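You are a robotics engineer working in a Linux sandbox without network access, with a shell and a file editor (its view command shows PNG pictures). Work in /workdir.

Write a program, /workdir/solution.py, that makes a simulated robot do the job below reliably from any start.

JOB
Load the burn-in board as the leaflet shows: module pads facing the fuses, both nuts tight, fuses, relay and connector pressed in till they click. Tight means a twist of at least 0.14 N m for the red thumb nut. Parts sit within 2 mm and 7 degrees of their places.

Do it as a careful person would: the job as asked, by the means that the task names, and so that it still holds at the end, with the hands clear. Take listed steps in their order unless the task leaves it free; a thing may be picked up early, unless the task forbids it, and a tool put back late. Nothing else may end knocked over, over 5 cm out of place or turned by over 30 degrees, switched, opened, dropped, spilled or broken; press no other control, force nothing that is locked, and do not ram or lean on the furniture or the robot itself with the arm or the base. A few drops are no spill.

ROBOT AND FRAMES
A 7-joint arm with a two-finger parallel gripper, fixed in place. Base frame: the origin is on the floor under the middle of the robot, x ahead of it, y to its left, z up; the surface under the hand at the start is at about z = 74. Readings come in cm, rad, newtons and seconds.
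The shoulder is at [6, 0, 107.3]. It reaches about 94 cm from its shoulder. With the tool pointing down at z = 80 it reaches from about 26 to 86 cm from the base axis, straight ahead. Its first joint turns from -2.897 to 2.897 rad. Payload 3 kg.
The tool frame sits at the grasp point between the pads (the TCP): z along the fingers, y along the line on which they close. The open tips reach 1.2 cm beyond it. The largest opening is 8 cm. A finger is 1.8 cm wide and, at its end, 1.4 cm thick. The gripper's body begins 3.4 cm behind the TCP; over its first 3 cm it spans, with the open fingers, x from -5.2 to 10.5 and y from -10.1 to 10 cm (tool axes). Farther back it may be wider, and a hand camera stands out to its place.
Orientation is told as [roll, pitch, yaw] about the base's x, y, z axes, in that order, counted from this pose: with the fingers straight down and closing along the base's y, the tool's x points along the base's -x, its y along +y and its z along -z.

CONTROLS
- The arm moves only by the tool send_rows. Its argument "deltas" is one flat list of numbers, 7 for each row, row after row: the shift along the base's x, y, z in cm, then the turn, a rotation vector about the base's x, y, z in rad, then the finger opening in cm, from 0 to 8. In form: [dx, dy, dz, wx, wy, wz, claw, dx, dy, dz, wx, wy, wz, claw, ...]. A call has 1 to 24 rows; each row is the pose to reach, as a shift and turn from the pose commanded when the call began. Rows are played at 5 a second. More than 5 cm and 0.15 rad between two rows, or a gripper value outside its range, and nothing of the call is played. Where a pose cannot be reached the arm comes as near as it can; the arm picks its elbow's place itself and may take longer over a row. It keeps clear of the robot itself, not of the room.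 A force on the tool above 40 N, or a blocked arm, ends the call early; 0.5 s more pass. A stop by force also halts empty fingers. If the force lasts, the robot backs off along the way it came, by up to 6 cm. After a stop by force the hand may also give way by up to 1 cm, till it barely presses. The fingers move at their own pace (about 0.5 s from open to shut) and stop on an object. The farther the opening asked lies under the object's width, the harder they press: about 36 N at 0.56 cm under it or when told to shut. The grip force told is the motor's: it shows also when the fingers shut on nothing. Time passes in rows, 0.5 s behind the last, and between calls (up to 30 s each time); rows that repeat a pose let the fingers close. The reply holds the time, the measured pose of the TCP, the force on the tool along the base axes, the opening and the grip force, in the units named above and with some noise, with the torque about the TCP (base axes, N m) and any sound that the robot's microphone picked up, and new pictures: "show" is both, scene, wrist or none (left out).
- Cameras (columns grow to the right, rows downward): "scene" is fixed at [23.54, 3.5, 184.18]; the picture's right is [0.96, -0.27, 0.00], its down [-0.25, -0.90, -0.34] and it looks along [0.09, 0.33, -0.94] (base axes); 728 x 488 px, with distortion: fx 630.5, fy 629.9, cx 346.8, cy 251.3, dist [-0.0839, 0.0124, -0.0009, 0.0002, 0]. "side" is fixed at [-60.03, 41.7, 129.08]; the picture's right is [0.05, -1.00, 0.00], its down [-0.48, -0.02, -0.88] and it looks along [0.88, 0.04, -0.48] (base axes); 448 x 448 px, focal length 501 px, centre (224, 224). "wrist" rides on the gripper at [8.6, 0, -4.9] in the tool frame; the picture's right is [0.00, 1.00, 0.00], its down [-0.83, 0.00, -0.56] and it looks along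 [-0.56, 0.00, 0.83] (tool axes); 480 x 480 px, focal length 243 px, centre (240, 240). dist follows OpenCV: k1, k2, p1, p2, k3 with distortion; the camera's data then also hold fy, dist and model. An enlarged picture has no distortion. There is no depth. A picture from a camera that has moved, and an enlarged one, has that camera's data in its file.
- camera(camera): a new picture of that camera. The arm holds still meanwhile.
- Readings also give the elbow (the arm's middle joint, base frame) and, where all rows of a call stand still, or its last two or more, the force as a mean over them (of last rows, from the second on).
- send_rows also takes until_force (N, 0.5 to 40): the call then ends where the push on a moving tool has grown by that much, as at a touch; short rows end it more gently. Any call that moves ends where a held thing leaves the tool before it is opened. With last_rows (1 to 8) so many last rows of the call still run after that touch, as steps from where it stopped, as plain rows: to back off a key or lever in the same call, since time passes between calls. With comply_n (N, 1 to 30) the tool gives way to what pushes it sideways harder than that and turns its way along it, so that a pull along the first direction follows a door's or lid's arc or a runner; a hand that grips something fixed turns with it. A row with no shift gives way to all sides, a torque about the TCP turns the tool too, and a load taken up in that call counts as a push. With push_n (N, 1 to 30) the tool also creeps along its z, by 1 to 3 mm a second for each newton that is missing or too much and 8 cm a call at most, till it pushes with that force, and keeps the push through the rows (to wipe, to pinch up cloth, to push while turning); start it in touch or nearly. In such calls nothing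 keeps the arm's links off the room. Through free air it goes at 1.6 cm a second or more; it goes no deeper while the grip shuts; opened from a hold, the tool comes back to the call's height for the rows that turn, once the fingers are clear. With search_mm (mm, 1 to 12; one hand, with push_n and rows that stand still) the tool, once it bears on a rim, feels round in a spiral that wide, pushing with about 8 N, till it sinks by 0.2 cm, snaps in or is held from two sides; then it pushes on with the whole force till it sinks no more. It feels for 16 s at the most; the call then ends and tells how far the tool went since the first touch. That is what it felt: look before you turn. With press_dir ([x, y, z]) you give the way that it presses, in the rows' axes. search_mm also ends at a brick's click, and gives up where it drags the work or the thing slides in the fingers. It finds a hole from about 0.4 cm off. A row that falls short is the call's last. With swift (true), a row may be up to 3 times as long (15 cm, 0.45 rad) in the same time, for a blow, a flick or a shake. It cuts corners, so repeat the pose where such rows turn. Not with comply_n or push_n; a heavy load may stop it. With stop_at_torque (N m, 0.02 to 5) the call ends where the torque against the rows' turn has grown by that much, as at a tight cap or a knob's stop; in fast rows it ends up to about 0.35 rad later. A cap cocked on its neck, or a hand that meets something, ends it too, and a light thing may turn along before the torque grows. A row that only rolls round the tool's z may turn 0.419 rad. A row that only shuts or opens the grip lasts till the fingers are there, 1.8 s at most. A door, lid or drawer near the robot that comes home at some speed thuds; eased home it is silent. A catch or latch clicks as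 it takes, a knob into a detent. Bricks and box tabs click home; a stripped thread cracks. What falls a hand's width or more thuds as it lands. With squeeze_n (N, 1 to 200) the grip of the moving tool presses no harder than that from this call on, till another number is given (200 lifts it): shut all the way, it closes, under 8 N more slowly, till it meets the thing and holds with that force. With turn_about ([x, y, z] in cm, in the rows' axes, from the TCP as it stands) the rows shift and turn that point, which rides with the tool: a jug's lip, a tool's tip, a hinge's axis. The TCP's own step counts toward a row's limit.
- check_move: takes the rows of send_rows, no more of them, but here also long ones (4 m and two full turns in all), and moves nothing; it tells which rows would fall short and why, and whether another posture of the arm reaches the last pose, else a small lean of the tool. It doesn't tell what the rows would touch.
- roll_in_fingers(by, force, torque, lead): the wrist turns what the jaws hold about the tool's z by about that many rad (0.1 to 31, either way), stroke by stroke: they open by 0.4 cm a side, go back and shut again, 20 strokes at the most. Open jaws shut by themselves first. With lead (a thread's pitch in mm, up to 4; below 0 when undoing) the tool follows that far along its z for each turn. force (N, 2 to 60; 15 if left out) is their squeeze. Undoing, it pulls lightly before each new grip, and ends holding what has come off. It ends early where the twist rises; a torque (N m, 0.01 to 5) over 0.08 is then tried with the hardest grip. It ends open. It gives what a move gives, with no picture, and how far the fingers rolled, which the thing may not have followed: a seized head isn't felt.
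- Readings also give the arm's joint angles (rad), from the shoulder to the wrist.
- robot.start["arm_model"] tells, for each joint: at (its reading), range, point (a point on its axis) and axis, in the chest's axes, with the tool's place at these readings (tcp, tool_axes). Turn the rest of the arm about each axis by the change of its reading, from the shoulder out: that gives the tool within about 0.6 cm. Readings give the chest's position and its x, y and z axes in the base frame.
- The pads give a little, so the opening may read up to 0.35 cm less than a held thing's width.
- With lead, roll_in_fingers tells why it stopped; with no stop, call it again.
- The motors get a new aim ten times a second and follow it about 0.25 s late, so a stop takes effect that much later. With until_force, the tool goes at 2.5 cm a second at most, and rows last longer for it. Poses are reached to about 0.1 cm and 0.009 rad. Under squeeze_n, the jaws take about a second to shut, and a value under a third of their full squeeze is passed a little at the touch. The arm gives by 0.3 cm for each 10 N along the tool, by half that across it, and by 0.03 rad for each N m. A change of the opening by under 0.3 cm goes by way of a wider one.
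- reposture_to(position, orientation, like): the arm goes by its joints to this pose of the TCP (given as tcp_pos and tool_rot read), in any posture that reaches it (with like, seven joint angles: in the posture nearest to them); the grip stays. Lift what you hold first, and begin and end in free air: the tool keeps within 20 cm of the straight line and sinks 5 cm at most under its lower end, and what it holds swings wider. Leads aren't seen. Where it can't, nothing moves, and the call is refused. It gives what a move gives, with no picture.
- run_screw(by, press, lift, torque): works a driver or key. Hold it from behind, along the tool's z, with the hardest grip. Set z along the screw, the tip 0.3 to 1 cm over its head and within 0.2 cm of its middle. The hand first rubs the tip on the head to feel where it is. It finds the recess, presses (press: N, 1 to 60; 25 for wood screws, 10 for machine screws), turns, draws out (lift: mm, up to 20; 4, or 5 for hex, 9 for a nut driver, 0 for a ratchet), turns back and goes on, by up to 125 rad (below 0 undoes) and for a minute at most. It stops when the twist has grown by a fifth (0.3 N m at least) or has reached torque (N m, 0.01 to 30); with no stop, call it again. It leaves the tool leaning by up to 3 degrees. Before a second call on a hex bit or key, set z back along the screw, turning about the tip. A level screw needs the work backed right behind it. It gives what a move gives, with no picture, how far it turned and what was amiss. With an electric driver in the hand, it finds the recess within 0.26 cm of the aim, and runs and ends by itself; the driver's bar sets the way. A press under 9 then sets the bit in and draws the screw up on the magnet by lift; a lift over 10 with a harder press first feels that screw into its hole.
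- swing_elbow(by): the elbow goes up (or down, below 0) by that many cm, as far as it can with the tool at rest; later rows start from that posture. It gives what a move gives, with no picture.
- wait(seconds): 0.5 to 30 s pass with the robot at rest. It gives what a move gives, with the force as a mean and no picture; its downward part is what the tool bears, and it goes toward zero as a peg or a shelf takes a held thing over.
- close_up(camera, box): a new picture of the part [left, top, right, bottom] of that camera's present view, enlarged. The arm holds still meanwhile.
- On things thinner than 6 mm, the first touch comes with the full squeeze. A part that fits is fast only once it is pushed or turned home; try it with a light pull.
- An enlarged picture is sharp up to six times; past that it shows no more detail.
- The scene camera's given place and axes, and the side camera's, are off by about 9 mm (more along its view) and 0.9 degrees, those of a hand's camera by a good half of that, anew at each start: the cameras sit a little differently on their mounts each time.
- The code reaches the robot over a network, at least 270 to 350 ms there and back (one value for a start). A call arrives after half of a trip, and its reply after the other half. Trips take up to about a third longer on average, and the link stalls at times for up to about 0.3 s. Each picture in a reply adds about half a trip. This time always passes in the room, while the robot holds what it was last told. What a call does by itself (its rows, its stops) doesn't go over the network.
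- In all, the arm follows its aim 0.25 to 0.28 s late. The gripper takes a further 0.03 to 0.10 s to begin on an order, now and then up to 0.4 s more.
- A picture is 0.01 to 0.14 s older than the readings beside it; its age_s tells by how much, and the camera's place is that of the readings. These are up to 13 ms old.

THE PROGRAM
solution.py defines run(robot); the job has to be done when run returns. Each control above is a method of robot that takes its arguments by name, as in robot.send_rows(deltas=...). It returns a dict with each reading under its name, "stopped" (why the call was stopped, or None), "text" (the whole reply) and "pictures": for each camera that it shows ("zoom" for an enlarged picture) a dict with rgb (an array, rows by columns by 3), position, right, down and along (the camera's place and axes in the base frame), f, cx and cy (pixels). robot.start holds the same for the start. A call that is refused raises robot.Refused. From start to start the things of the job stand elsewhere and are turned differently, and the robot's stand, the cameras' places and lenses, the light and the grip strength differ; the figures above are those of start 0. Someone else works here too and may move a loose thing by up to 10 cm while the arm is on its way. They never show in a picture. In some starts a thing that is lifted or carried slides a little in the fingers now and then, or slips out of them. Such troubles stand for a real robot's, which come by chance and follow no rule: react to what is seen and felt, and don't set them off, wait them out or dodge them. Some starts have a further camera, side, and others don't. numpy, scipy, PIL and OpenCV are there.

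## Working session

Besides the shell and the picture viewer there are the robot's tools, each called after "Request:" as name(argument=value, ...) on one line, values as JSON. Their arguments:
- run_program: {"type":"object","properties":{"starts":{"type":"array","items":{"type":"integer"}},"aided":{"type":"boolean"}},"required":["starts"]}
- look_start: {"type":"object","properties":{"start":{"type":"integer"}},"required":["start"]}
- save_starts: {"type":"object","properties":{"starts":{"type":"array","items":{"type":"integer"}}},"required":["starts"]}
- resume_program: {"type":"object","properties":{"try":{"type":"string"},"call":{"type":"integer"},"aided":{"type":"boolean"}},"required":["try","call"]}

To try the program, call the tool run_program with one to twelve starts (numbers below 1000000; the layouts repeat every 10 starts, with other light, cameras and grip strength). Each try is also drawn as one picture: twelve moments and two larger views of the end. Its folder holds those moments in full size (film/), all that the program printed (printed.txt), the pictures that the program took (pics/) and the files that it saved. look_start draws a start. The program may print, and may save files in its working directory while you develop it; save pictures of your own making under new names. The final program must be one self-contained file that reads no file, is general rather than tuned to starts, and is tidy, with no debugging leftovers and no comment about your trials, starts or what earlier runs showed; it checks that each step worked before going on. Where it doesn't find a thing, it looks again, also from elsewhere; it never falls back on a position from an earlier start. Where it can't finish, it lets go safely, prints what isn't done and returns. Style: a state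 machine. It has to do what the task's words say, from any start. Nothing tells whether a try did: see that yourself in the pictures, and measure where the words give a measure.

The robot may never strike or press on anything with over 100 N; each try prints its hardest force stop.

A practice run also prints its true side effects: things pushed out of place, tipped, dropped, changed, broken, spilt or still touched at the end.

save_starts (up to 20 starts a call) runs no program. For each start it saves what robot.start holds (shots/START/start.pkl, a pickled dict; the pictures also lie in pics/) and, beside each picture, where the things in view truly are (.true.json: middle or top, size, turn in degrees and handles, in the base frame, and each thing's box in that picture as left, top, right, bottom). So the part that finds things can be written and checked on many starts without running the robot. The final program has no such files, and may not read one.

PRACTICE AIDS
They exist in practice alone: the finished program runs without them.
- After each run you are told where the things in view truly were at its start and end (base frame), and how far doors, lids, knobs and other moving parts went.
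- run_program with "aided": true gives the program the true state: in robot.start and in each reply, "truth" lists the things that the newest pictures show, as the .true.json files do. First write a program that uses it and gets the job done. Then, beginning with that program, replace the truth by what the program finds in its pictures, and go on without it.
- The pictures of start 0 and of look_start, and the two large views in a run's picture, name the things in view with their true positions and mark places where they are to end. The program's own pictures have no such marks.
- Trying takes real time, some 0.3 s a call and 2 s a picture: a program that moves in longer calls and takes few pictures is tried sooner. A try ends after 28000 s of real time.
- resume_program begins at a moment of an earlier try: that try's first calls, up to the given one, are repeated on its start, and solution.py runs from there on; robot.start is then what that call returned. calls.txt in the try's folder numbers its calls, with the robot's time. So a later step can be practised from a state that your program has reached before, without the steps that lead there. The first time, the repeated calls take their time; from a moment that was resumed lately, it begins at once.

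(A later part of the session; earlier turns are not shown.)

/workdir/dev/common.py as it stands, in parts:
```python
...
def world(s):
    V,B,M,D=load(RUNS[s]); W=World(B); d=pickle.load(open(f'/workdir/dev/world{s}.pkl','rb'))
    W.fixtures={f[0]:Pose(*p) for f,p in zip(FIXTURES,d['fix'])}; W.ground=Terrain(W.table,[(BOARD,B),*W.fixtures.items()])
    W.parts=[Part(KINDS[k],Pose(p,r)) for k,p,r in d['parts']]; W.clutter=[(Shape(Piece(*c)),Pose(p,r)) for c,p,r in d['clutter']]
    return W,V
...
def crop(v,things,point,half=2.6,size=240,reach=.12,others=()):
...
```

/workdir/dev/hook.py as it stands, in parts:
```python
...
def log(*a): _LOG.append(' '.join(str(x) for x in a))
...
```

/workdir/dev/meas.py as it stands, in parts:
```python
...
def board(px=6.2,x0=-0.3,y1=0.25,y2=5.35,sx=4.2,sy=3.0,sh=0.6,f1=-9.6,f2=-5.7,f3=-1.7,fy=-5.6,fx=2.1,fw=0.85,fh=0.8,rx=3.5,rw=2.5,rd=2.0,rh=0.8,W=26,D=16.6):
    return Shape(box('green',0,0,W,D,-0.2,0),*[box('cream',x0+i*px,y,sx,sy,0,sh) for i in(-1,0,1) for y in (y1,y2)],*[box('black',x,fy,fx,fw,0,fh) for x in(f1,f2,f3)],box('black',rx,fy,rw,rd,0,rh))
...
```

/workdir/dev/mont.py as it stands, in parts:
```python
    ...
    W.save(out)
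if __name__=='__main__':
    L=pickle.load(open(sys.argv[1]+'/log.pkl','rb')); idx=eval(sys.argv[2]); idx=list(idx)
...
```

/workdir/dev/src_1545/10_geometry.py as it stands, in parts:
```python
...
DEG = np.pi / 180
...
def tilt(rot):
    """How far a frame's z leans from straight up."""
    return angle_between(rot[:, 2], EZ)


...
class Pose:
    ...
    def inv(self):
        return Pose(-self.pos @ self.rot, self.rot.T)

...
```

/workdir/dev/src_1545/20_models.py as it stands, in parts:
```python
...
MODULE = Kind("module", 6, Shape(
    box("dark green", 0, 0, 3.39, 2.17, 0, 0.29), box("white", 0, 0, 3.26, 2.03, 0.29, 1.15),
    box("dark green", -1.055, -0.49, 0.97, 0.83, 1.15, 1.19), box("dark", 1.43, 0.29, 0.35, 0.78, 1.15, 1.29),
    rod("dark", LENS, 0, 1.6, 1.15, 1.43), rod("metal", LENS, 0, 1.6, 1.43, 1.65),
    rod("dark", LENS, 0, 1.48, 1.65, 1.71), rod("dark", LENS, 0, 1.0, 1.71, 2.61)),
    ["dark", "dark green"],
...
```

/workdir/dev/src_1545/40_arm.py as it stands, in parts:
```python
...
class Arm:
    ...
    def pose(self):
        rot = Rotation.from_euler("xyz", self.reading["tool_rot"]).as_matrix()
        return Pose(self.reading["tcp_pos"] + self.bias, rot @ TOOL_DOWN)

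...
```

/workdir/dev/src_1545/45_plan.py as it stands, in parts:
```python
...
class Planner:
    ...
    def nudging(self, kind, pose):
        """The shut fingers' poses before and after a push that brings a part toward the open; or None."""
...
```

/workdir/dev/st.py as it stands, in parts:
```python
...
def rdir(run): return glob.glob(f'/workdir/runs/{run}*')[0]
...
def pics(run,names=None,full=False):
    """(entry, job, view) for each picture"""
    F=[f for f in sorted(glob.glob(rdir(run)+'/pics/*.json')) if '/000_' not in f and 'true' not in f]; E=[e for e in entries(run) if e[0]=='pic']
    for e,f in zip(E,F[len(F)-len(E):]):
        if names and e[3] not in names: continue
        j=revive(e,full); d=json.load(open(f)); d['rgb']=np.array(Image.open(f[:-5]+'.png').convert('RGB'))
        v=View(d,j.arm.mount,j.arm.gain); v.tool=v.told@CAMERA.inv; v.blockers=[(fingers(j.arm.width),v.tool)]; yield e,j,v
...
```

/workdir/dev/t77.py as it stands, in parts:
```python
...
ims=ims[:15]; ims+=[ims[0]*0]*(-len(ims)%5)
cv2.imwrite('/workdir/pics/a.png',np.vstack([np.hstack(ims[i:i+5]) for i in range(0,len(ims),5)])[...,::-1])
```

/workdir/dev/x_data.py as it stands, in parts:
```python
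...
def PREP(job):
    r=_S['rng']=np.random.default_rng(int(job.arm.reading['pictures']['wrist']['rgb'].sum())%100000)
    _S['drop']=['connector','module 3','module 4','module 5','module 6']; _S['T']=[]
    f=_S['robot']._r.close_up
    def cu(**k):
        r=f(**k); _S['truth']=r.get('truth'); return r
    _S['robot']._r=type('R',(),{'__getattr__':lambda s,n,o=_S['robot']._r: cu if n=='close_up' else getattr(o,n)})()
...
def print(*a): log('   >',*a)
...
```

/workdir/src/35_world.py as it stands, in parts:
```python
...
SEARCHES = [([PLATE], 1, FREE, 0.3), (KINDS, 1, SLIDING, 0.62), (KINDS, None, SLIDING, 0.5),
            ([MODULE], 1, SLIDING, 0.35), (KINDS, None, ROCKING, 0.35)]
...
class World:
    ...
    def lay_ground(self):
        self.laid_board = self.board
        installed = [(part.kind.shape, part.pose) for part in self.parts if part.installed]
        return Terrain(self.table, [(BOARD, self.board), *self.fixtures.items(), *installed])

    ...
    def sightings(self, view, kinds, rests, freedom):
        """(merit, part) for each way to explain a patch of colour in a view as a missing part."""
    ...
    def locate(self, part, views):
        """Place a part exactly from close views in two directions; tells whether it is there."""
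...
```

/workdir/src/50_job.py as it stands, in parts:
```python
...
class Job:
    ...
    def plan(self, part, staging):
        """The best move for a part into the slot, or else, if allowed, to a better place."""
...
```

Request:
run_program(starts=[100,101,102,103,104,105,106,107,108,109], aided=true)

```text
start 100: the program ran to its end; ended at 331 s after 204 calls; force stops 0; side effects: none; picture: runs/046_start100/film.png
truly, at the start (base frame, cm): camera module middle [-0.7, 50.8, 75.3], turned -158.0 degrees; lens hood middle [20.2, 34.3, 74.9], turned -172.0 degrees; camera module middle [25.2, 73.0, 75.3], turned 90.0 degrees; lens hood middle [26.8, 29.6, 74.9], turned 61.0 degrees; camera module middle [23.3, 62.5, 75.8], turned -45.0 degrees; lens hood middle [4.3, 57.1, 75.4], turned 162.0 degrees; camera module middle [15.9, 77.6, 75.3], turned 144.0 degrees; lens hood middle [11.6, 37.1, 74.9], turned 1.0 degrees; camera module middle [4.3, 47.3, 75.3], turned 174.0 degrees; lens hood middle [-5.2, 57.4, 74.9], turned -19.0 degrees; camera module middle [13.0, 55.0, 75.8], turned -174.0 degrees; lens hood middle [29.1, 24.3, 74.9], turned -103.0 degrees; hold-down plate middle [56.6, 27.2, 76.5], turned -45.0 degrees; red thumb nut middle [40.2, 51.3, 74.7], turned 122.0 degrees; red thumb nut middle [44.5, 13.0, 75.2], turned -146.0 degrees; purple blade fuse middle [57.7, 12.9, 74.8], turned -38.0 degrees
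truly, at the end (base frame, cm): camera module middle [31.0, 51.7, 77.0], turned -45.0 degrees; lens hood middle [20.2, 34.3, 74.9], turned -172.0 degrees; camera module middle [26.8, 48.4, 77.3], turned -44.0 degrees; lens hood middle [26.8, 29.6, 74.9], turned 61.0 degrees; camera module middle [35.4, 47.2, 77.0], turned -44.0 degrees; lens hood middle [4.3, 57.1, 75.4], turned 162.0 degrees; camera module middle [28.1, 44.7, 77.1], turned 30.0 degrees; lens hood middle [11.6, 37.1, 74.9], turned 1.0 degrees; camera module middle [18.7, 40.5, 75.3], turned 92.0 degrees; lens hood middle [-5.2, 57.4, 74.9], turned -19.0 degrees; camera module middle [43.2, 48.7, 75.1], turned 161.0 degrees; lens hood middle [29.1, 24.3, 74.9], turned -103.0 degrees; hold-down plate middle [56.6, 27.2, 76.5], turned -45.0 degrees; red thumb nut middle [40.2, 51.3, 74.7], turned 122.0 degrees; red thumb nut middle [44.5, 13.0, 75.2], turned -146.0 degrees; purple blade fuse middle [57.7, 12.9, 74.8], turned -38.0 degrees

start 101: the program ran to its end; ended at 704 s after 396 calls; force stops 0; side effects: bi module5 on the floor; picture: runs/046_start101/film.png
truly, at the start (base frame, cm): camera module middle [65.8, 45.2, 75.3], turned -92.0 degrees; lens hood middle [50.6, 50.6, 74.9], turned 160.0 degrees; camera module middle [36.8, 28.9, 75.8], turned -109.0 degrees; lens hood middle [34.7, 20.9, 74.9], turned -111.0 degrees; camera module middle [30.7, 32.5, 75.3], turned -165.0 degrees; lens hood middle [38.7, 49.8, 74.9], turned -163.0 degrees; camera module middle [44.2, 48.3, 75.3], turned 150.0 degrees; lens hood middle [65.2, 32.3, 74.9], turned -98.0 degrees; camera module middle [60.5, 45.6, 75.3], turned 104.0 degrees; lens hood middle [29.2,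 13.0, 74.9], turned -179.0 degrees; camera module middle [46.2, 40.4, 75.8], turned 163.0 degrees; lens hood middle [34.1, 16.9, 74.9], turned -146.0 degrees; hold-down plate middle [58.2, -28.0, 76.5], turned -48.0 degrees; red thumb nut middle [33.3, 4.8, 74.7], turned -13.0 degrees; red thumb nut middle [38.9, -37.3, 74.7], turned 27.0 degrees; purple blade fuse middle [44.6, -37.0, 74.3], turned -94.0 degrees
truly, at the end (base frame, cm): camera module middle [60.5, -2.4, 75.1], turned -79.0 degrees; lens hood middle [50.6, 50.6, 74.9], turned 160.0 degrees; camera module middle [53.4, 8.4, 77.0], turned -90.0 degrees; lens hood middle [34.7, 20.9, 74.9], turned -111.0 degrees; camera module middle [53.4, 14.6, 77.0], turned -90.0 degrees; lens hood middle [38.7, 49.8, 74.9], turned -163.0 degrees; camera module middle [53.4, 2.2, 77.0], turned -90.0 degrees; lens hood middle [65.2, 32.3, 74.9], turned -98.0 degrees; camera module middle [48.2, 14.5, 77.0], turned -90.0 degrees; lens hood middle [27.7, 14.1, 74.9], turned 156.0 degrees; camera module middle [18.6, 27.8, 1.3], turned 22.0 degrees; lens hood middle [34.1, 16.9, 74.9], turned -146.0 degrees; hold-down plate middle [58.3, -28.0, 76.5], turned -48.0 degrees; red thumb nut middle [33.3, 4.8, 74.7], turned -13.0 degrees; red thumb nut middle [38.9, -37.3, 74.7], turned 27.0 degrees; purple blade fuse middle [44.6, -37.0, 74.3], turned -94.0 degrees

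start 102: the program ran to its end; ended at 303 s after 200 calls; force stops 0; side effects: none; picture: runs/046_start102/film.png
truly, at the start (base frame, cm): camera module middle [-1.3, 67.1, 75.3], turned -78.0 degrees; lens hood middle [4.9, 45.0, 74.9], turned 165.0 degrees; camera module middle [20.2, 82.0, 75.3], turned -113.0 degrees; lens hood middle [20.5, 36.4, 74.9], turned 5.0 degrees; camera module middle [18.1, 55.7, 75.8], turned -21.0 degrees; lens hood middle [0.1, 50.4, 74.9], turned 50.0 degrees; camera module middle [-8.1, 62.8, 75.3], turned 44.0 degrees; lens hood middle [17.6, 38.8, 74.9], turned -157.0 degrees; camera module middle [14.1, 51.8, 75.8], turned -121.0 degrees; lens hood middle [3.4, 71.6, 74.9], turned 89.0 degrees; camera module middle [23.9, 75.1, 75.3], turned 152.0 degrees; lens hood middle [8.9, 41.4, 74.9], turned -117.0 degrees; hold-down plate middle [56.6, 27.2, 76.5], turned -45.0 degrees; red thumb nut middle [31.3, 21.2, 74.7], turned 110.0 degrees; red thumb nut middle [49.3, 7.4, 75.2], turned 87.0 degrees; purple blade fuse middle [41.3, 15.6, 74.8], turned -21.0 degrees
truly, at the end (base frame, cm): camera module middle [29.0, 45.6, 77.4], turned -48.0 degrees; lens hood middle [4.9, 45.0, 74.9], turned 165.0 degrees; camera module middle [35.1, 56.7, 75.1], turned -56.0 degrees; lens hood middle [20.5, 36.4, 74.9], turned 5.0 degrees; camera module middle [31.0, 51.5, 77.0], turned -45.0 degrees; lens hood middle [0.1, 50.4, 74.9], turned 50.0 degrees; camera module middle [21.1, 49.3, 77.1], turned -39.0 degrees; lens hood middle [17.6, 38.8, 74.9], turned -157.0 degrees; camera module middle [17.5, 50.1, 75.3], turned -136.0 degrees; lens hood middle [3.4, 71.6, 74.9], turned 89.0 degrees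; camera module middle [35.3, 47.3, 77.0], turned -45.0 degrees; lens hood middle [8.9, 41.4, 74.9], turned -117.0 degrees; hold-down plate middle [56.6, 27.2, 76.5], turned -45.0 degrees; red thumb nut middle [31.3, 21.2, 74.7], turned 110.0 degrees; red thumb nut middle [49.3, 7.4, 75.2], turned 87.0 degrees; purple blade fuse middle [41.3, 15.6, 74.8], turned -21.0 degrees

start 103: the program ran to its end; ended at 312 s after 200 calls; force stops 0; side effects: none; picture: runs/046_start103/film.png
truly, at the start (base frame, cm): camera module middle [78.7, 5.9, 75.3], turned 63.0 degrees; lens hood middle [59.1, -4.5, 75.4], turned -13.0 degrees; camera module middle [63.6, -8.8, 75.8], turned 86.0 degrees; lens hood middle [52.1, -0.2, 74.9], turned -16.0 degrees; camera module middle [72.1, 13.0, 75.3], turned 140.0 degrees; lens hood middle [58.6, 9.4, 74.9], turned -87.0 degrees; camera module middle [45.0, -6.1, 75.3], turned 144.0 degrees; lens hood middle [81.5, -1.5, 74.9], turned 3.0 degrees; camera module middle [86.4, -11.5, 75.3], turned -85.0 degrees; lens hood middle [39.0, -11.7, 74.9], turned 65.0 degrees; camera module middle [41.9, -15.3, 75.3], turned -132.0 degrees; lens hood middle [68.4, -24.1, 74.7], turned -37.0 degrees; hold-down plate middle [25.8, -58.6, 76.0], turned -31.0 degrees; red thumb nut middle [38.5, -50.4, 75.2], turned -144.0 degrees; red thumb nut middle [34.2, -23.5, 74.7], turned -89.0 degrees; purple blade fuse middle [36.5, -19.6, 74.3], turned -37.0 degrees
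truly, at the end (base frame, cm): camera module middle [58.7, -16.3, 76.7], turned -80.0 degrees; lens hood middle [59.1, -4.5, 75.4], turned -13.0 degrees; camera module middle [51.0, -5.2, 75.3], turned 129.0 degrees; lens hood middle [52.1, -0.2, 74.9], turned -16.0 degrees; camera module middle [54.3, -28.4, 77.0], turned -135.0 degrees; lens hood middle [58.6, 9.4, 74.9], turned -87.0 degrees; camera module middle [47.4, -19.9, 77.6], turned -174.0 degrees; lens hood middle [81.5, -1.5, 74.9], turned 3.0 degrees; camera module middle [53.2, -22.6, 77.1], turned -50.0 degrees; lens hood middle [39.0, -11.7, 74.9], turned 65.0 degrees; camera module middle [58.7, -23.9, 77.0], turned -135.0 degrees; lens hood middle [68.4, -24.1, 74.7], turned -37.0 degrees; hold-down plate middle [25.8, -58.6, 76.0], turned -31.0 degrees; red thumb nut middle [38.5, -50.4, 75.2], turned -144.0 degrees; red thumb nut middle [34.2, -23.5, 74.7], turned -89.0 degrees; purple blade fuse middle [36.5, -19.6, 74.3], turned -37.0 degrees

start 104: the program ran to its end; ended at 404 s after 243 calls; force stops 1, the hardest at 40 N; side effects: none; picture: runs/046_start104/film.png
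truly, at the start (base frame, cm): camera module middle [46.4, 41.2, 75.8], turned 87.0 degrees; lens hood middle [34.5, 22.6, 74.9], turned -172.0 degrees; camera module middle [37.2, 32.5, 75.8], turned 74.0 degrees; lens hood middle [45.8, 53.4, 74.9], turned -140.0 degrees; camera module middle [33.9, 17.8, 75.3], turned 95.0 degrees; lens hood middle [43.4, 46.7, 75.4], turned -166.0 degrees; camera module middle [31.5, 43.2, 75.3], turned 74.0 degrees; lens hood middle [32.0, 38.3, 74.9], turned 117.0 degrees; camera module middle [66.4, 48.3, 75.3], turned -152.0 degrees; lens hood middle [40.1, 42.2, 75.4], turned -117.0 degrees; camera module middle [64.2, 41.7, 75.3], turned -146.0 degrees; lens hood middle [33.9, 7.1, 74.9], turned -74.0 degrees; hold-down plate middle [60.5, -17.1, 76.1], turned -165.0 degrees; red thumb nut middle [49.9, -36.2, 74.7], turned 105.0 degrees; red thumb nut middle [32.0, 2.4, 74.7], turned -179.0 degrees; purple blade fuse middle [45.2, -25.1, 74.8], turned 36.0 degrees
truly, at the end (base frame, cm): camera module middle [48.1, 21.3, 77.4], turned -78.0 degrees; lens hood middle [32.8, 20.7, 74.9], turned -179.0 degrees; camera module middle [45.1, 13.8, 76.7], turned -74.0 degrees; lens hood middle [45.8, 53.4, 74.9], turned -140.0 degrees; camera module middle [53.5, 13.5, 77.0], turned -90.0 degrees; lens hood middle [43.4, 46.7, 75.4], turned -166.0 degrees; camera module middle [33.5, 22.8, 75.3], turned -28.0 degrees; lens hood middle [32.0, 38.3, 74.9], turned 117.0 degrees; camera module middle [53.3, 19.6, 77.0], turned -90.0 degrees; lens hood middle [40.1, 42.2, 75.4], turned -117.0 degrees; camera module middle [51.0, 15.3, 77.0], turned -88.0 degrees; lens hood middle [33.9, 7.1, 74.9], turned -74.0 degrees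; hold-down plate middle [60.5, -17.1, 76.1], turned -165.0 degrees; red thumb nut middle [49.9, -36.2, 74.7], turned 105.0 degrees; red thumb nut middle [32.0, 2.4, 74.7], turned -179.0 degrees; orange blade fuse middle [44.6, -4.0, 74.8], turned 31.0 degrees

start 105: the program ran to its end; ended at 364 s after 212 calls; force stops 0; side effects: none; picture: runs/046_start105/film.png
truly, at the start (base frame, cm): camera module middle [16.2, 51.7, 75.3], turned -6.0 degrees; lens hood middle [33.4, 73.0, 74.9], turned -131.0 degrees; camera module middle [-4.4, 72.0, 75.3], turned -96.0 degrees; lens hood middle [6.2, 71.8, 75.4], turned 149.0 degrees; camera module middle [25.5, 74.5, 75.8], turned -45.0 degrees; lens hood middle [24.5, 47.5, 74.9], turned 80.0 degrees; camera module middle [1.1, 81.7, 75.3], turned 1.0 degrees; lens hood middle [21.5, 43.3, 74.9], turned 15.0 degrees; camera module middle [-1.4, 63.4, 75.3], turned 33.0 degrees; lens hood middle [6.9, 59.5, 74.9], turned 105.0 degrees; camera module middle [28.5, 84.0, 75.3], turned 19.0 degrees; lens hood middle [12.6, 72.8, 75.4], turned 134.0 degrees; hold-down plate middle [66.3, 33.2, 76.5], turned 111.0 degrees; red thumb nut middle [62.8, 15.5, 74.7], turned -103.0 degrees; red thumb nut middle [47.3, 23.7, 75.2], turned -78.0 degrees; purple blade fuse middle [46.7, 17.7, 74.3], turned 149.0 degrees
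truly, at the end (base frame, cm): camera module middle [38.8, 57.7, 77.0], turned -45.0 degrees; lens hood middle [33.4, 73.0, 74.9], turned -131.0 degrees; camera module middle [25.0, 60.6, 76.7], turned 72.0 degrees; lens hood middle [6.2, 71.8, 75.4], turned 149.0 degrees; camera module middle [26.9, 68.1, 75.1], turned 106.0 degrees; lens hood middle [24.5, 47.5, 74.9], turned 80.0 degrees; camera module middle [35.2, 54.0, 77.0], turned -45.0 degrees; lens hood middle [21.5, 43.3, 74.9], turned 15.0 degrees; camera module middle [34.5, 62.1, 77.0], turned -45.0 degrees; lens hood middle [6.9, 59.5, 74.9], turned 105.0 degrees; camera module middle [37.0, 47.9, 76.5], turned -44.0 degrees; lens hood middle [12.6, 72.8, 75.4], turned 134.0 degrees; hold-down plate middle [66.3, 33.2, 76.5], turned 111.0 degrees; red thumb nut middle [62.8, 15.5, 74.7], turned -103.0 degrees; red thumb nut middle [47.3, 23.7, 75.2], turned -78.0 degrees; purple blade fuse middle [46.7, 17.7, 74.3], turned 149.0 degrees

start 106: the program ran to its end; ended at 312 s after 201 calls; force stops 0; side effects: none; picture: runs/046_start106/film.png
truly, at the start (base frame, cm): camera module middle [60.7, 49.3, 75.8], turned -90.0 degrees; lens hood middle [63.0, 54.8, 74.9], turned 51.0 degrees; camera module middle [51.1, 47.4, 75.8], turned 155.0 degrees; lens hood middle [69.4, 54.8, 74.9], turned 60.0 degrees; camera module middle [39.3, 28.2, 75.3], turned -75.0 degrees; lens hood middle [41.9, 47.3, 75.4], turned -93.0 degrees; camera module middle [68.8, 47.5, 75.3], turned 59.0 degrees; lens hood middle [60.3, 43.2, 75.4], turned 5.0 degrees; camera module middle [52.5, 58.3, 75.3], turned 119.0 degrees; lens hood middle [36.2, 20.2, 74.9], turned -51.0 degrees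; camera module middle [65.0, 16.2, 75.3], turned 103.0 degrees; lens hood middle [39.4, 23.9, 74.9], turned -5.0 degrees; hold-down plate middle [50.9, -31.6, 76.2], turned -2.0 degrees; red thumb nut middle [40.5, 5.8, 74.7], turned 70.0 degrees; red thumb nut middle [41.6, -17.3, 75.2], turned 87.0 degrees; purple blade fuse middle [53.8, -19.3, 74.8], turned -128.0 degrees
truly, at the end (base frame, cm): camera module middle [58.4, 18.3, 77.0], turned -90.0 degrees; lens hood middle [63.0, 54.8, 74.9], turned 51.0 degrees; camera module middle [53.5, 24.9, 77.4], turned -67.0 degrees; lens hood middle [69.4, 54.8, 74.9], turned 60.0 degrees; camera module middle [58.4, 24.6, 77.0], turned -89.0 degrees; lens hood middle [41.9, 47.3, 75.4], turned -93.0 degrees; camera module middle [65.3, 29.9, 75.7], turned 78.0 degrees; lens hood middle [60.3, 43.2, 75.4], turned 5.0 degrees; camera module middle [55.4, 26.7, 76.5], turned 75.0 degrees; lens hood middle [36.2, 20.2, 74.9], turned -51.0 degrees; camera module middle [66.2, 18.7, 75.1], turned 146.0 degrees; lens hood middle [39.4, 23.9, 74.9], turned -5.0 degrees; hold-down plate middle [50.9, -31.6, 76.2], turned -2.0 degrees; red thumb nut middle [40.5, 5.8, 74.7], turned 70.0 degrees; red thumb nut middle [41.6, -17.3, 75.2], turned 87.0 degrees; purple blade fuse middle [53.8, -19.3, 74.8], turned -128.0 degrees

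start 107: the program ran to its end; ended at 343 s after 210 calls; force stops 0; side effects: none; picture: runs/046_start107/film.png
truly, at the start (base frame, cm): camera module middle [48.2, 58.6, 75.3], turned 136.0 degrees; lens hood middle [38.8, 59.0, 74.9], turned 58.0 degrees; camera module middle [35.4, 49.6, 75.3], turned -123.0 degrees; lens hood middle [35.1, 33.8, 74.9], turned 116.0 degrees; camera module middle [34.8, 17.6, 75.3], turned 84.0 degrees; lens hood middle [65.9, 44.8, 74.9], turned -175.0 degrees; camera module middle [44.7, 39.3, 75.8], turned -180.0 degrees; lens hood middle [37.7, 23.2, 74.9], turned 167.0 degrees; camera module middle [55.4, 59.9, 75.3], turned -59.0 degrees; lens hood middle [41.2, 15.7, 74.9], turned -61.0 degrees; camera module middle [51.4, 36.8, 75.8], turned -5.0 degrees; lens hood middle [37.7, 9.6, 74.9], turned -57.0 degrees; hold-down plate middle [59.4, -16.7, 76.5], turned -87.0 degrees; red thumb nut middle [36.1, 3.1, 74.7], turned -66.0 degrees; red thumb nut middle [42.0, -25.5, 74.7], turned -40.0 degrees; purple blade fuse middle [53.1, 0.0, 74.8], turned -50.0 degrees
truly, at the end (base frame, cm): camera module middle [52.0, 12.3, 77.4], turned -86.0 degrees; lens hood middle [38.8, 59.0, 74.9], turned 58.0 degrees; camera module middle [58.4, 18.5, 77.0], turned -90.0 degrees; lens hood middle [35.1, 33.8, 74.9], turned 116.0 degrees; camera module middle [58.4, 24.7, 77.0], turned -90.0 degrees; lens hood middle [65.9, 44.8, 74.9], turned -175.0 degrees; camera module middle [49.5, 21.8, 76.7], turned -104.0 degrees; lens hood middle [37.7, 23.2, 74.9], turned 167.0 degrees; camera module middle [53.2, 24.4, 77.2], turned -92.0 degrees; lens hood middle [41.2, 15.7, 74.9], turned -61.0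 degrees; camera module middle [49.9, 8.8, 76.5], turned 168.0 degrees; lens hood middle [37.7, 9.6, 74.9], turned -57.0 degrees; hold-down plate middle [59.4, -16.7, 76.5], turned -87.0 degrees; red thumb nut middle [36.1, 3.1, 74.7], turned -66.0 degrees; red thumb nut middle [42.0, -25.5, 74.7], turned -40.0 degrees; purple blade fuse middle [53.1, 0.0, 74.8], turned -50.0 degrees

start 108: the program ran to its end; ended at 313 s after 194 calls; force stops 0; side effects: none; picture: runs/046_start108/film.png
truly, at the start (base frame, cm): camera module middle [30.8, 72.3, 75.3], turned -130.0 degrees; lens hood middle [26.5, 61.2, 75.5], turned -153.0 degrees; camera module middle [13.8, 44.6, 75.8], turned -177.0 degrees; lens hood middle [30.1, 21.2, 74.9], turned -5.0 degrees; camera module middle [54.1, 38.1, 75.3], turned -46.0 degrees; lens hood middle [14.0, 33.2, 74.9], turned 34.0 degrees; camera module middle [8.2, 64.4, 75.3], turned 50.0 degrees; lens hood middle [14.9, 37.7, 74.9], turned 149.0 degrees; camera module middle [20.3, 71.1, 75.3], turned 28.0 degrees; lens hood middle [17.8, 35.9, 74.9], turned 65.0 degrees; camera module middle [21.7, 30.1, 75.3], turned -109.0 degrees; lens hood middle [7.2, 43.7, 74.9], turned -38.0 degrees; hold-down plate middle [71.5, 21.6, 76.0], turned 56.0 degrees; red thumb nut middle [54.4, 19.8, 75.2], turned -13.0 degrees; red thumb nut middle [43.5, 6.5, 74.7], turned -33.0 degrees; purple blade fuse middle [33.6, 17.2, 74.3], turned 73.0 degrees
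truly, at the end (base frame, cm): camera module middle [35.4, 39.2, 77.4], turned -57.0 degrees; lens hood middle [26.5, 61.2, 75.5], turned -153.0 degrees; camera module middle [26.3, 41.7, 76.7], turned -126.0 degrees; lens hood middle [30.1, 21.2, 74.9], turned -5.0 degrees; camera module middle [54.1, 38.2, 75.3], turned -46.0 degrees; lens hood middle [14.0, 33.2, 74.9], turned 34.0 degrees; camera module middle [42.4, 40.2, 77.0], turned -45.0 degrees; lens hood middle [14.9, 37.7, 74.9], turned 149.0 degrees; camera module middle [27.4, 46.1, 76.0], turned 132.0 degrees; lens hood middle [17.8, 35.9, 74.9], turned 65.0 degrees; camera module middle [38.1, 44.6, 77.0], turned -45.0 degrees; lens hood middle [7.2, 43.7, 74.9], turned -38.0 degrees; hold-down plate middle [71.5, 21.6, 76.0], turned 56.0 degrees; red thumb nut middle [54.4, 19.8, 75.2], turned -13.0 degrees; red thumb nut middle [43.5, 6.5, 74.7], turned -33.0 degrees; purple blade fuse middle [33.6, 17.2, 74.3], turned 73.0 degrees

start 109: the program ran to its end; ended at 392 s after 234 calls; force stops 0; side effects: none; picture: runs/046_start109/film.png
truly, at the start (base frame, cm): camera module middle [60.3, 11.8, 75.8], turned -117.0 degrees; lens hood middle [63.5, 20.5, 74.9], turned 121.0 degrees; camera module middle [70.1, -1.6, 75.8], turned -135.0 degrees; lens hood middle [61.3, 23.0, 74.9], turned 23.0 degrees; camera module middle [70.9, 24.5, 75.3], turned 131.0 degrees; lens hood middle [88.8, -8.1, 74.9], turned 44.0 degrees; camera module middle [46.5, 12.9, 75.3], turned -177.0 degrees; lens hood middle [76.8, -5.0, 74.9], turned -75.0 degrees; camera module middle [37.5, -5.2, 75.3], turned -50.0 degrees; lens hood middle [79.6, 4.2, 74.9], turned 126.0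 degrees; camera module middle [54.5, 18.5, 75.3], turned -54.0 degrees; lens hood middle [59.9, 3.6, 75.4], turned 131.0 degrees; hold-down plate middle [28.8, -46.1, 76.5], turned -126.0 degrees; red thumb nut middle [11.1, -32.5, 75.2], turned 132.0 degrees; red thumb nut middle [10.5, -43.3, 74.7], turned 119.0 degrees; purple blade fuse middle [24.1, -23.1, 74.8], turned -126.0 degrees
truly, at the end (base frame, cm): camera module middle [53.7, -4.9, 76.7], turned -119.0 degrees; lens hood middle [63.5, 20.5, 74.9], turned 121.0 degrees; camera module middle [47.1, -14.0, 77.0], turned -135.0 degrees; lens hood middle [61.3, 23.0, 74.9], turned 23.0 degrees; camera module middle [53.7, -0.2, 76.5], turned 56.0 degrees; lens hood middle [88.8, -8.1, 74.9], turned 44.0 degrees; camera module middle [55.1, -13.3, 77.0], turned -135.0 degrees; lens hood middle [76.8, -5.0, 74.9], turned -75.0 degrees; camera module middle [37.0, -7.0, 75.3], turned -113.0 degrees; lens hood middle [79.6, 4.2, 74.9], turned 126.0 degrees; camera module middle [50.7, -17.7, 77.0], turned -135.0 degrees; lens hood middle [59.9, 3.6, 75.4], turned 131.0 degrees; hold-down plate middle [28.8, -46.1, 76.5], turned -126.0 degrees; red thumb nut middle [11.1, -32.5, 75.2], turned 132.0 degrees; red thumb nut middle [10.5, -43.3, 74.7], turned 119.0 degrees; purple blade fuse middle [24.1, -23.1, 74.8], turned -126.0 degrees
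```

```bash
cd /workdir; grep -n "ROW_SHIFT\|ROW_TURN\|ROW_ROLL" src/40_arm.py | head -5; sed -n 1,42p src/40_arm.py | grep -A22 "def rows_through"; for s in 100 101 102 103 104 105 106 107 108 109; do echo -n "$s: "; grep -E "DROP at|TRUTH" runs/046_start$s/log.txt | cut -c1-50 | sed 's/DROP at//; s/TRUTH [0-9]*//; s/module /m/; s/connector/C/; s/  */ /g' | tr '\n' ' '; echo; done; dev/s.sh 046_start101 110 | grep -v "move carry" | sed -n 1,40p
```

```text
6:ROW_SHIFT, ROW_TURN, ROW_ROLL, ROWS_A_CALL = 4.5, 0.14, 0.41, 20
35:        count = int(np.ceil(max(np.linalg.norm(shift) / ROW_SHIFT, (np.linalg.norm(lean) + abs(yaw)) / ROW_TURN) - 1e-3))
145:    def line(self, goal, pace=ROW_SHIFT, **options):
148:        count = int(max(np.linalg.norm(step[:3]) / pace, np.linalg.norm(step[3:]) / ROW_TURN)) + 1
151:    def shift(self, height, pace=ROW_SHIFT, **options):
def rows_through(waypoints):
    """Poses a row apart along straight lines between waypoints, with a pause at each."""
    poses = []
    for start, end in zip(waypoints, waypoints[1:]):
        shift, lean, yaw = (b - a for a, b in zip(start, end))
        count = int(np.ceil(max(np.linalg.norm(shift) / ROW_SHIFT, (np.linalg.norm(lean) + abs(yaw)) / ROW_TURN) - 1e-3))
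        poses += [Pose(start.pos + shift * t, tool_rotation(start.yaw + yaw * t, start.lean + lean * t))
                  for t in np.minimum(np.arange(1, count + 2) / max(count, 1), 1)] if count else []
    return poses


class Kinematics:
    """The arm's joints, to tell beforehand whether and how a pose can be reached."""
100:  [ 9.2 -5.6 6.1] none [{'name': 'camera module', 'centre': [-  [3.9 4.7 8.5]  m3 [4.06, 11.97, -0.38]  [-6.5 0.2 11. ]  m4 [-7.25, 0.22, 1.82]  [-5. 1.9 8.8]  m5 [-3.78, -1.54, 1.62]  [-5.8 -7. 6.6]  m6 [-7.46, -11.16, -0.18] 
101:  [ 9.2 -5.6 6.1] none [{'name': 'camera module', 'centre': [6  [5.9 5.4 8.5]  m3 [6.91, 14.0, -0.36]  [-6.7 0.2 5.4]  m4 [-6.55, 1.13, 1.44]  [-0.3 0.2 8.4]  m5 [-1.95, 0.04, 1.94]  [-2.3 -0.2 8.6]  m6 [-19.73, -29.38, -74.16]  m6 [-19.73, -29.38, -74.16]  m5 [10.34, 12.54, -0.36]  m6 [-19.78, -29.42, -74.16]  m6 [-19.78, -29.42, -74.16] 
102:  [ 9.2 -5.7 6.2] none [{'name': 'camera module', 'centre': [-  [-11.2 -2.8 5.9]  m3 [-15.08, -5.15, -0.15]  [-9.5 -1. 7.9]  m4 [-11.97, -3.17, 1.65]  [-0.4 0.2 7.9]  m5 [-3.73, -0.21, 1.95]  [-5.4 5.4 8. ]  m6 [-7.26, 11.95, -0.35] 
103:  [ 9.2 -5.6 6.1] none [{'name': 'camera module', 'centre': [7  [ 0.2 -2.7 5.4]  m3 [-1.53, -5.44, 2.12]  [-9.8 -5.2 5. ]  m4 [-14.43, -13.26, -0.18]  [-10.4 -0.2 8.3]  m5 [-12.02, 0.03, 1.22]  [-2.3 3.4 8.6]  m6 [-3.68, 0.59, 1.62] 
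104:  [ 9.2 -5.5 6. ] none [{'name': 'camera module', 'centre': [4  [ 0. -2.5 5.4]  m3 [-0.69, -2.93, 1.22]  [-7.5 0.1 8.4]  m4 [-8.18, 0.08, 1.92]  [-0.4 0.1 8.6]  m5 [-2.18, 2.97, 1.52]  [-8.4 -6.4 7.8]  m6 [-9.7, -14.52, -0.18] 
105:  [ 9.2 -7. 5.7] none [{'name': 'camera module', 'centre': [1  [-11.1 -1.9 8.4]  m3 [-12.21, -2.33, 1.2]  [-10.5 2.1 8.3]  m4 [-16.15, 4.33, -0.4]  [-0.4 0.2 5.6]  [5.8 0.2 5.4]  m6 [5.25, -2.87, 1.0] 
106:  [ 9.2 -5.7 6.1] none [{'name': 'camera module', 'centre': [6  [-6. 3.9 8.4]  m3 [-8.47, 2.37, 1.02]  [-6.4 0.2 5.6]  m4 [-6.85, 0.45, 1.92]  [1. 7.4 6.1]  m5 [-0.65, 13.15, -0.38]  [-10.6 7.5 8.7]  m6 [-11.85, 12.25, 0.22] 
107:  [ 9.2 -5.6 6.3] none [{'name': 'camera module', 'centre': [4  [3.6 4.8 8.4]  m3 [9.29, -3.11, 1.01]  [-6.6 0.2 5.4]  m4 [-6.36, 0.26, 1.71]  [-2.1 -1.8 5.5]  m5 [-3.78, -3.43, 1.21]  [5.7 0.2 5.4]  m6 [5.71, -0.93, 1.91] 
108:  [11.4 -5.7 5.7] none [{'name': 'camera module', 'centre': [3  [-11.6 -4.7 5.9]  m3 [-12.87, -4.91, 1.23]  [-6.6 0.2 8.7]  m4 [-15.2, -1.02, 0.53]  [-3. -0.2 11.2]  m5 [-4.67, -0.24, 1.93]  [8.1 7.3 8.4]  m6 [9.26, 12.29, -0.17] 
109:  [ 6.1 -7. 5.9] none [{'name': 'camera module', 'centre': [6  [-5.5 0.7 7.9]  m3 [-12.25, -1.51, 1.24]  [-9.7 -0.7 8.4]  m4 [-14.79, -4.9, 1.04]  [-0.6 0.2 5.4]  [ 2.1 -6.8 5.4]  m6 [1.83, -11.84, -0.16] 
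== survey @19 w32
 missing []
== choose @33 w70
 move lay_down cost 0.22 lean [3,3] area 1.08
== lay_down @43 connector w95
== choose @48 connector w108
 51 t88 swing_elbow {'by': 20} -> [53.85,-11.12,10.96] F [-0.0,0.9,-0.2] w 8.0 Q [-0.5,0.4,-0.5,2.2,0.3,0.6,-0
 move lay_down cost 4.93 lean [51,36] area 0.74
== lay_down @60 connector w124
== choose @66 connector w140
 SETBACK the part has slipped out of the fingers
== recover @79 connector w159
== look_at_slot @80 connector w162
== look_nearby @82 connector w164
== choose @86 connector w169
== choose @106 module 1 w201
== choose @127 module 2 w233
 SETBACK the part has slipped out of the fingers
== recover @140 module 3 w249
== look_nearby @141 module 3 w251
== choose @153 module 3 w263
 SETBACK the part has slipped out of the fingers
== recover @166 module 4 w281
== look_at_slot @167 module 4 w284
== look_nearby @169 module 4 w286
== choose @181 module 4 w298
 SETBACK the part has slipped out of the fingers
== recover @193 module 5 w314
== look_nearby @194 module 5 w315
== choose @206 module 5 w328
 219 t361 r10 [19.11,1.01,0.0] yaw 0.9 -> [0.25,-0.15,8.47] F [-0.0,0.1,0.2] w 0.0 Q [-0.7,0.2,0.8,2.6,-0.4,0.
 SETBACK the part has slipped out of the fingers
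== recover @219 module 6 w344
== look_nearby @220 module 6 w345
 222 t367 reposture_to like: [0.19,-0.19,0.0,2.61,0.0,0.72,-1.12]} -> [0.16,-0.25,20.26] F [0.5,-0.1,-0.1] w 7
 SETBACK no place to look from
== recover @230 module 6 w355
== look_nearby @232 module 6 w357
 SETBACK no place to look from
== recover @240 module 6 w365
```

```bash
cd /workdir/dev; cat > t81.py <<'E'
from st import *
import re
def cases():
    for s in range(100,110):
        run=f'046_start{s}'; log=open(rdir(run)+'/log.txt').read()
        T=[(int(m[1]),m[2],np.array(eval(m[3]))) for m in re.finditer(r'TRUTH (\d+) (module \d) (\[.*\])',log)]
        L=list(pics(run,['look_nearby']))
        yield run,'connector',None,[x for x in L if x[1].slot.name=='connector']
        seen=set()
        for n,name,m in T:
            if name in seen or m[2]<-5: continue
            seen.add(name); yield run,name,m,[x for x in L if x[1].slot.name==name][:6]
if __name__=='__main__':
    ims=[]
    for run,name,m,L in cases():
        if name=='connector' and L:
            e,j,v=L[0]; ims.append(crop(v,[],j.world.board@np.array([9,-5,1.]),6,200))
        elif m is not None and m[2]>.4 and len(L)>1:
            e,j,v=L[0]; ims.append(crop(v,[],j.world.board@m,4,200))
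        else: continue
        cv2.putText(ims[-1],run[-1]+name[0]+name[-1],(2,14),0,.5,(255,255,0),1)
    ims+=[ims[0]*0]*(-len(ims)%8)
    cv2.imwrite('/workdir/pics/a.png',np.vstack([np.hstack(ims[i:i+8]) for i in range(0,len(ims),8)])[...,::-1])
E
python3 t81.py
```

```text
(no output)
```

View /workdir/pics/a.png

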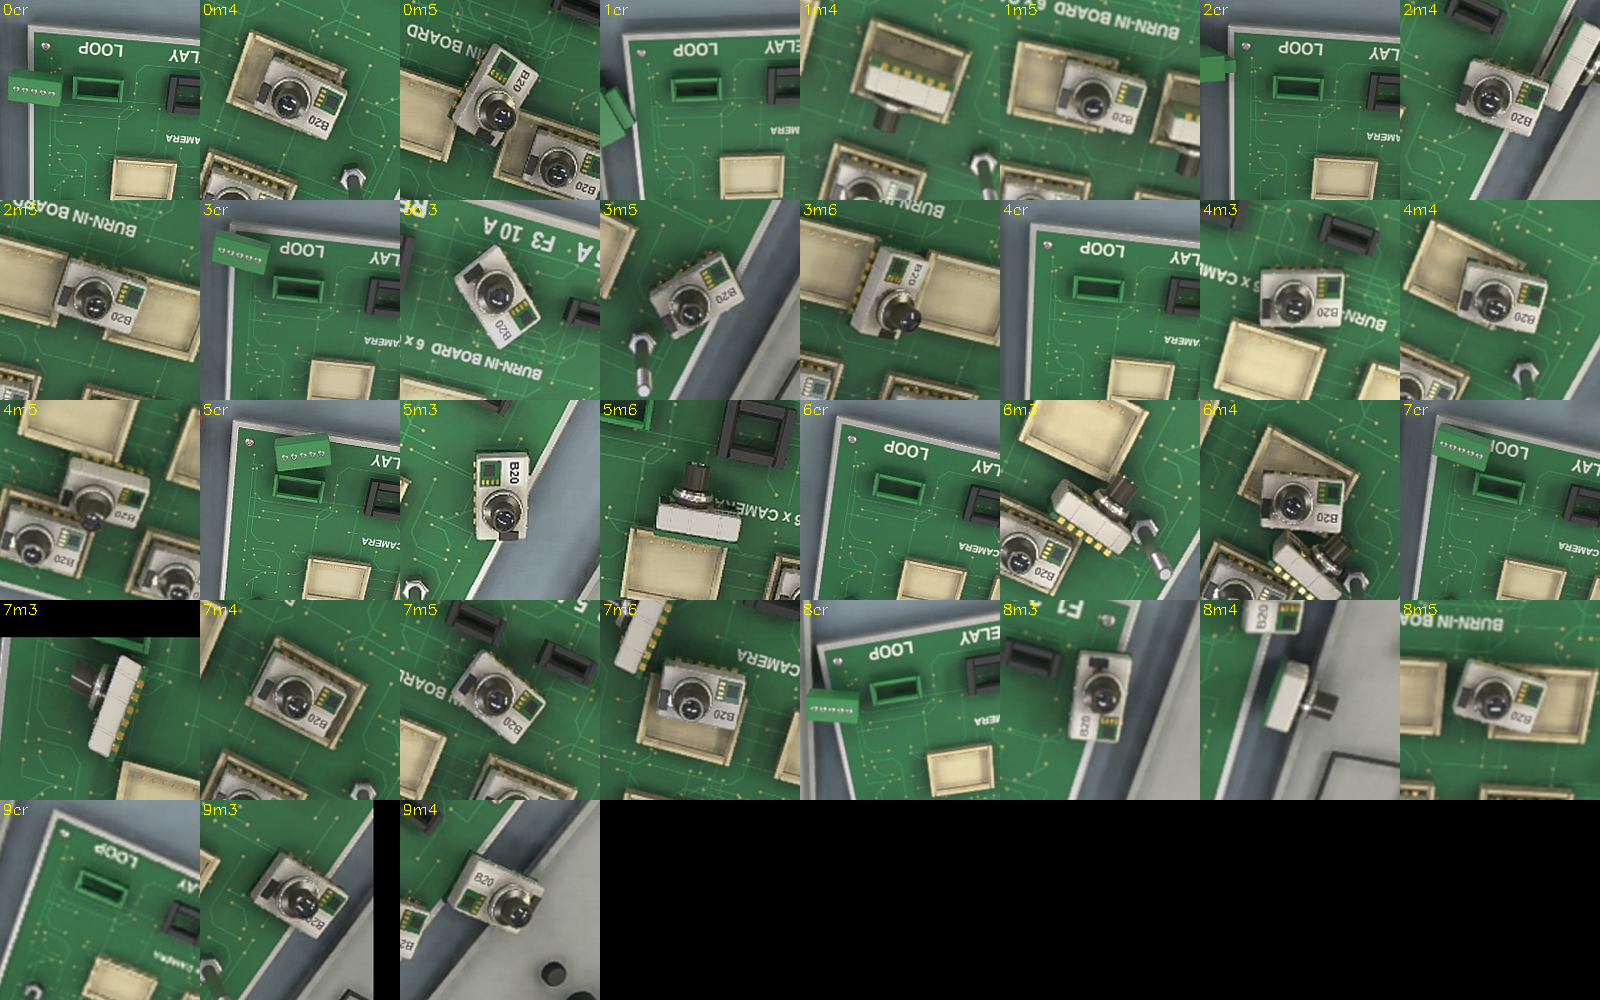

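```bash
cd /workdir/dev; cat > t82.py <<'E'
from t81 import *
import multiprocessing as mp
def one(c):
    run,name,m,L=C[c]; j=L[0][1]; W=j.world; B=W.board; W.parts=[p for p in W.parts if p is not j.part]; W.ground=W.lay_ground()
    out=[]; best=None
    for e,_,v in L[:2]:
        b=(0,None,'')
        for k,(kinds,rests,fr,least) in enumerate(SEARCHES[1:],1):
            if MODULE not in kinds: continue
            for merit,p in W.sightings(v,[MODULE],rests,fr):
                if np.linalg.norm((B.inv@p.middle-m)[:2])<1.2 and merit/least>b[0]: b=(merit/least,p,f'{merit:.2f}r{k}')
        out.append(b[2] or '-'); best=b if best is None or b[0]>best[0] else best
    txt=f"{run[-1]}m{name[-1]} {' '.join(out)} "+('FOUND' if best[0]>1 else 'missed')
    if best[1] is not None and len(L)==6:
        p=best[1]; W.parts.append(p); ok=W.locate(p,[L[4][2],L[5][2]])
        txt+=f" locate {ok} err {np.linalg.norm(B.inv@p.middle-m):.2f} tilt {tilt(p.pose.rot)/DEG:.0f}"
        if ok:
            mv=j.plan(p,True); txt+=f" {j.onward.__name__} {mv.cost:.1f}" if mv else ' NOMOVE'+(' nudge' if j.planner.nudging(p.kind,p.pose) else '')
    return txt
C=[c for c in cases() if c[2] is not None and c[2][2]>.4 and len(c[3])>1 and (not sys.argv[1:] or c[0][-1]+'m'+c[1][-1] in sys.argv[1:])]
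with mp.Pool(2) as P:
    for t in P.imap(one,range(len(C))): print(t,flush=True)
E
time OMP_NUM_THREADS=1 python3 t82.py
```

```text
0m4 0.79r4 0.76r4 FOUND locate True err 0.09 tilt 8 carry 0.3
0m5 0.69r4 0.61r4 FOUND locate True err 0.08 tilt 15 carry 1.0
1m4 0.75r4 0.81r4 FOUND locate True err 0.06 tilt 84 lay_down 7.8
1m5 0.69r4 0.64r4 FOUND locate True err 0.06 tilt 0 carry 0.2
2m4 0.71r4 0.76r4 FOUND locate True err 0.06 tilt 15 carry 1.1
2m5 0.82r3 0.78r4 FOUND locate True err 0.04 tilt 0 carry 0.2
3m3 - 0.46r4 FOUND locate True err 0.07 tilt 0 carry 0.1
3m5 0.69r3 0.72r4 FOUND locate True err 0.12 tilt 0 carry 0.4
3m6 0.70r4 0.62r4 FOUND locate True err 0.10 tilt 25 carry 1.2
4m3 0.73r4 0.76r4 FOUND locate True err 0.11 tilt 0 carry 0.7
4m4 0.74r4 0.70r4 FOUND locate True err 0.11 tilt 0 carry 0.2
4m5 0.64r4 0.69r4 FOUND locate True err 0.10 tilt 20 carry 1.8
5m3 0.81r3 0.75r4 FOUND locate True err 0.14 tilt 0 carry 0.1
5m6 0.74r4 0.81r4 FOUND locate True err 0.08 tilt 90 lay_down 5.5
6m3 0.68r4 0.71r4 FOUND locate True err 0.15 tilt 91 lay_down 3.5
6m4 0.28r4 0.17r4 missed locate True err 0.13 tilt 12 carry 1.2
7m3 0.70r4 0.72r4 FOUND locate True err 0.08 tilt 91 lay_down 5.6
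7m4 0.58r4 0.70r4 FOUND locate True err 0.06 tilt 7 carry 0.3
7m5 0.76r4 0.69r4 FOUND locate True err 0.10 tilt 0 carry 1.1
7m6 0.57r4 0.49r4 FOUND locate True err 0.06 tilt 4 carry 0.3
8m3 0.68r4 0.67r3 FOUND locate True err 0.08 tilt 0 carry 0.6
8m4 0.61r4 - FOUND locate True err 0.12 tilt 74 lay_down 4.5
8m5 0.70r4 0.66r4 FOUND locate True err 0.09 tilt 0 carry 0.2
9m3 0.69r4 0.81r3 FOUND locate True err 0.11 tilt 0 carry 1.0
9m4 0.82r4 - FOUND locate True err 0.09 tilt 10 carry 0.5
real	1m4.038s
user	1m58.226s
sys	0m1.366s
```

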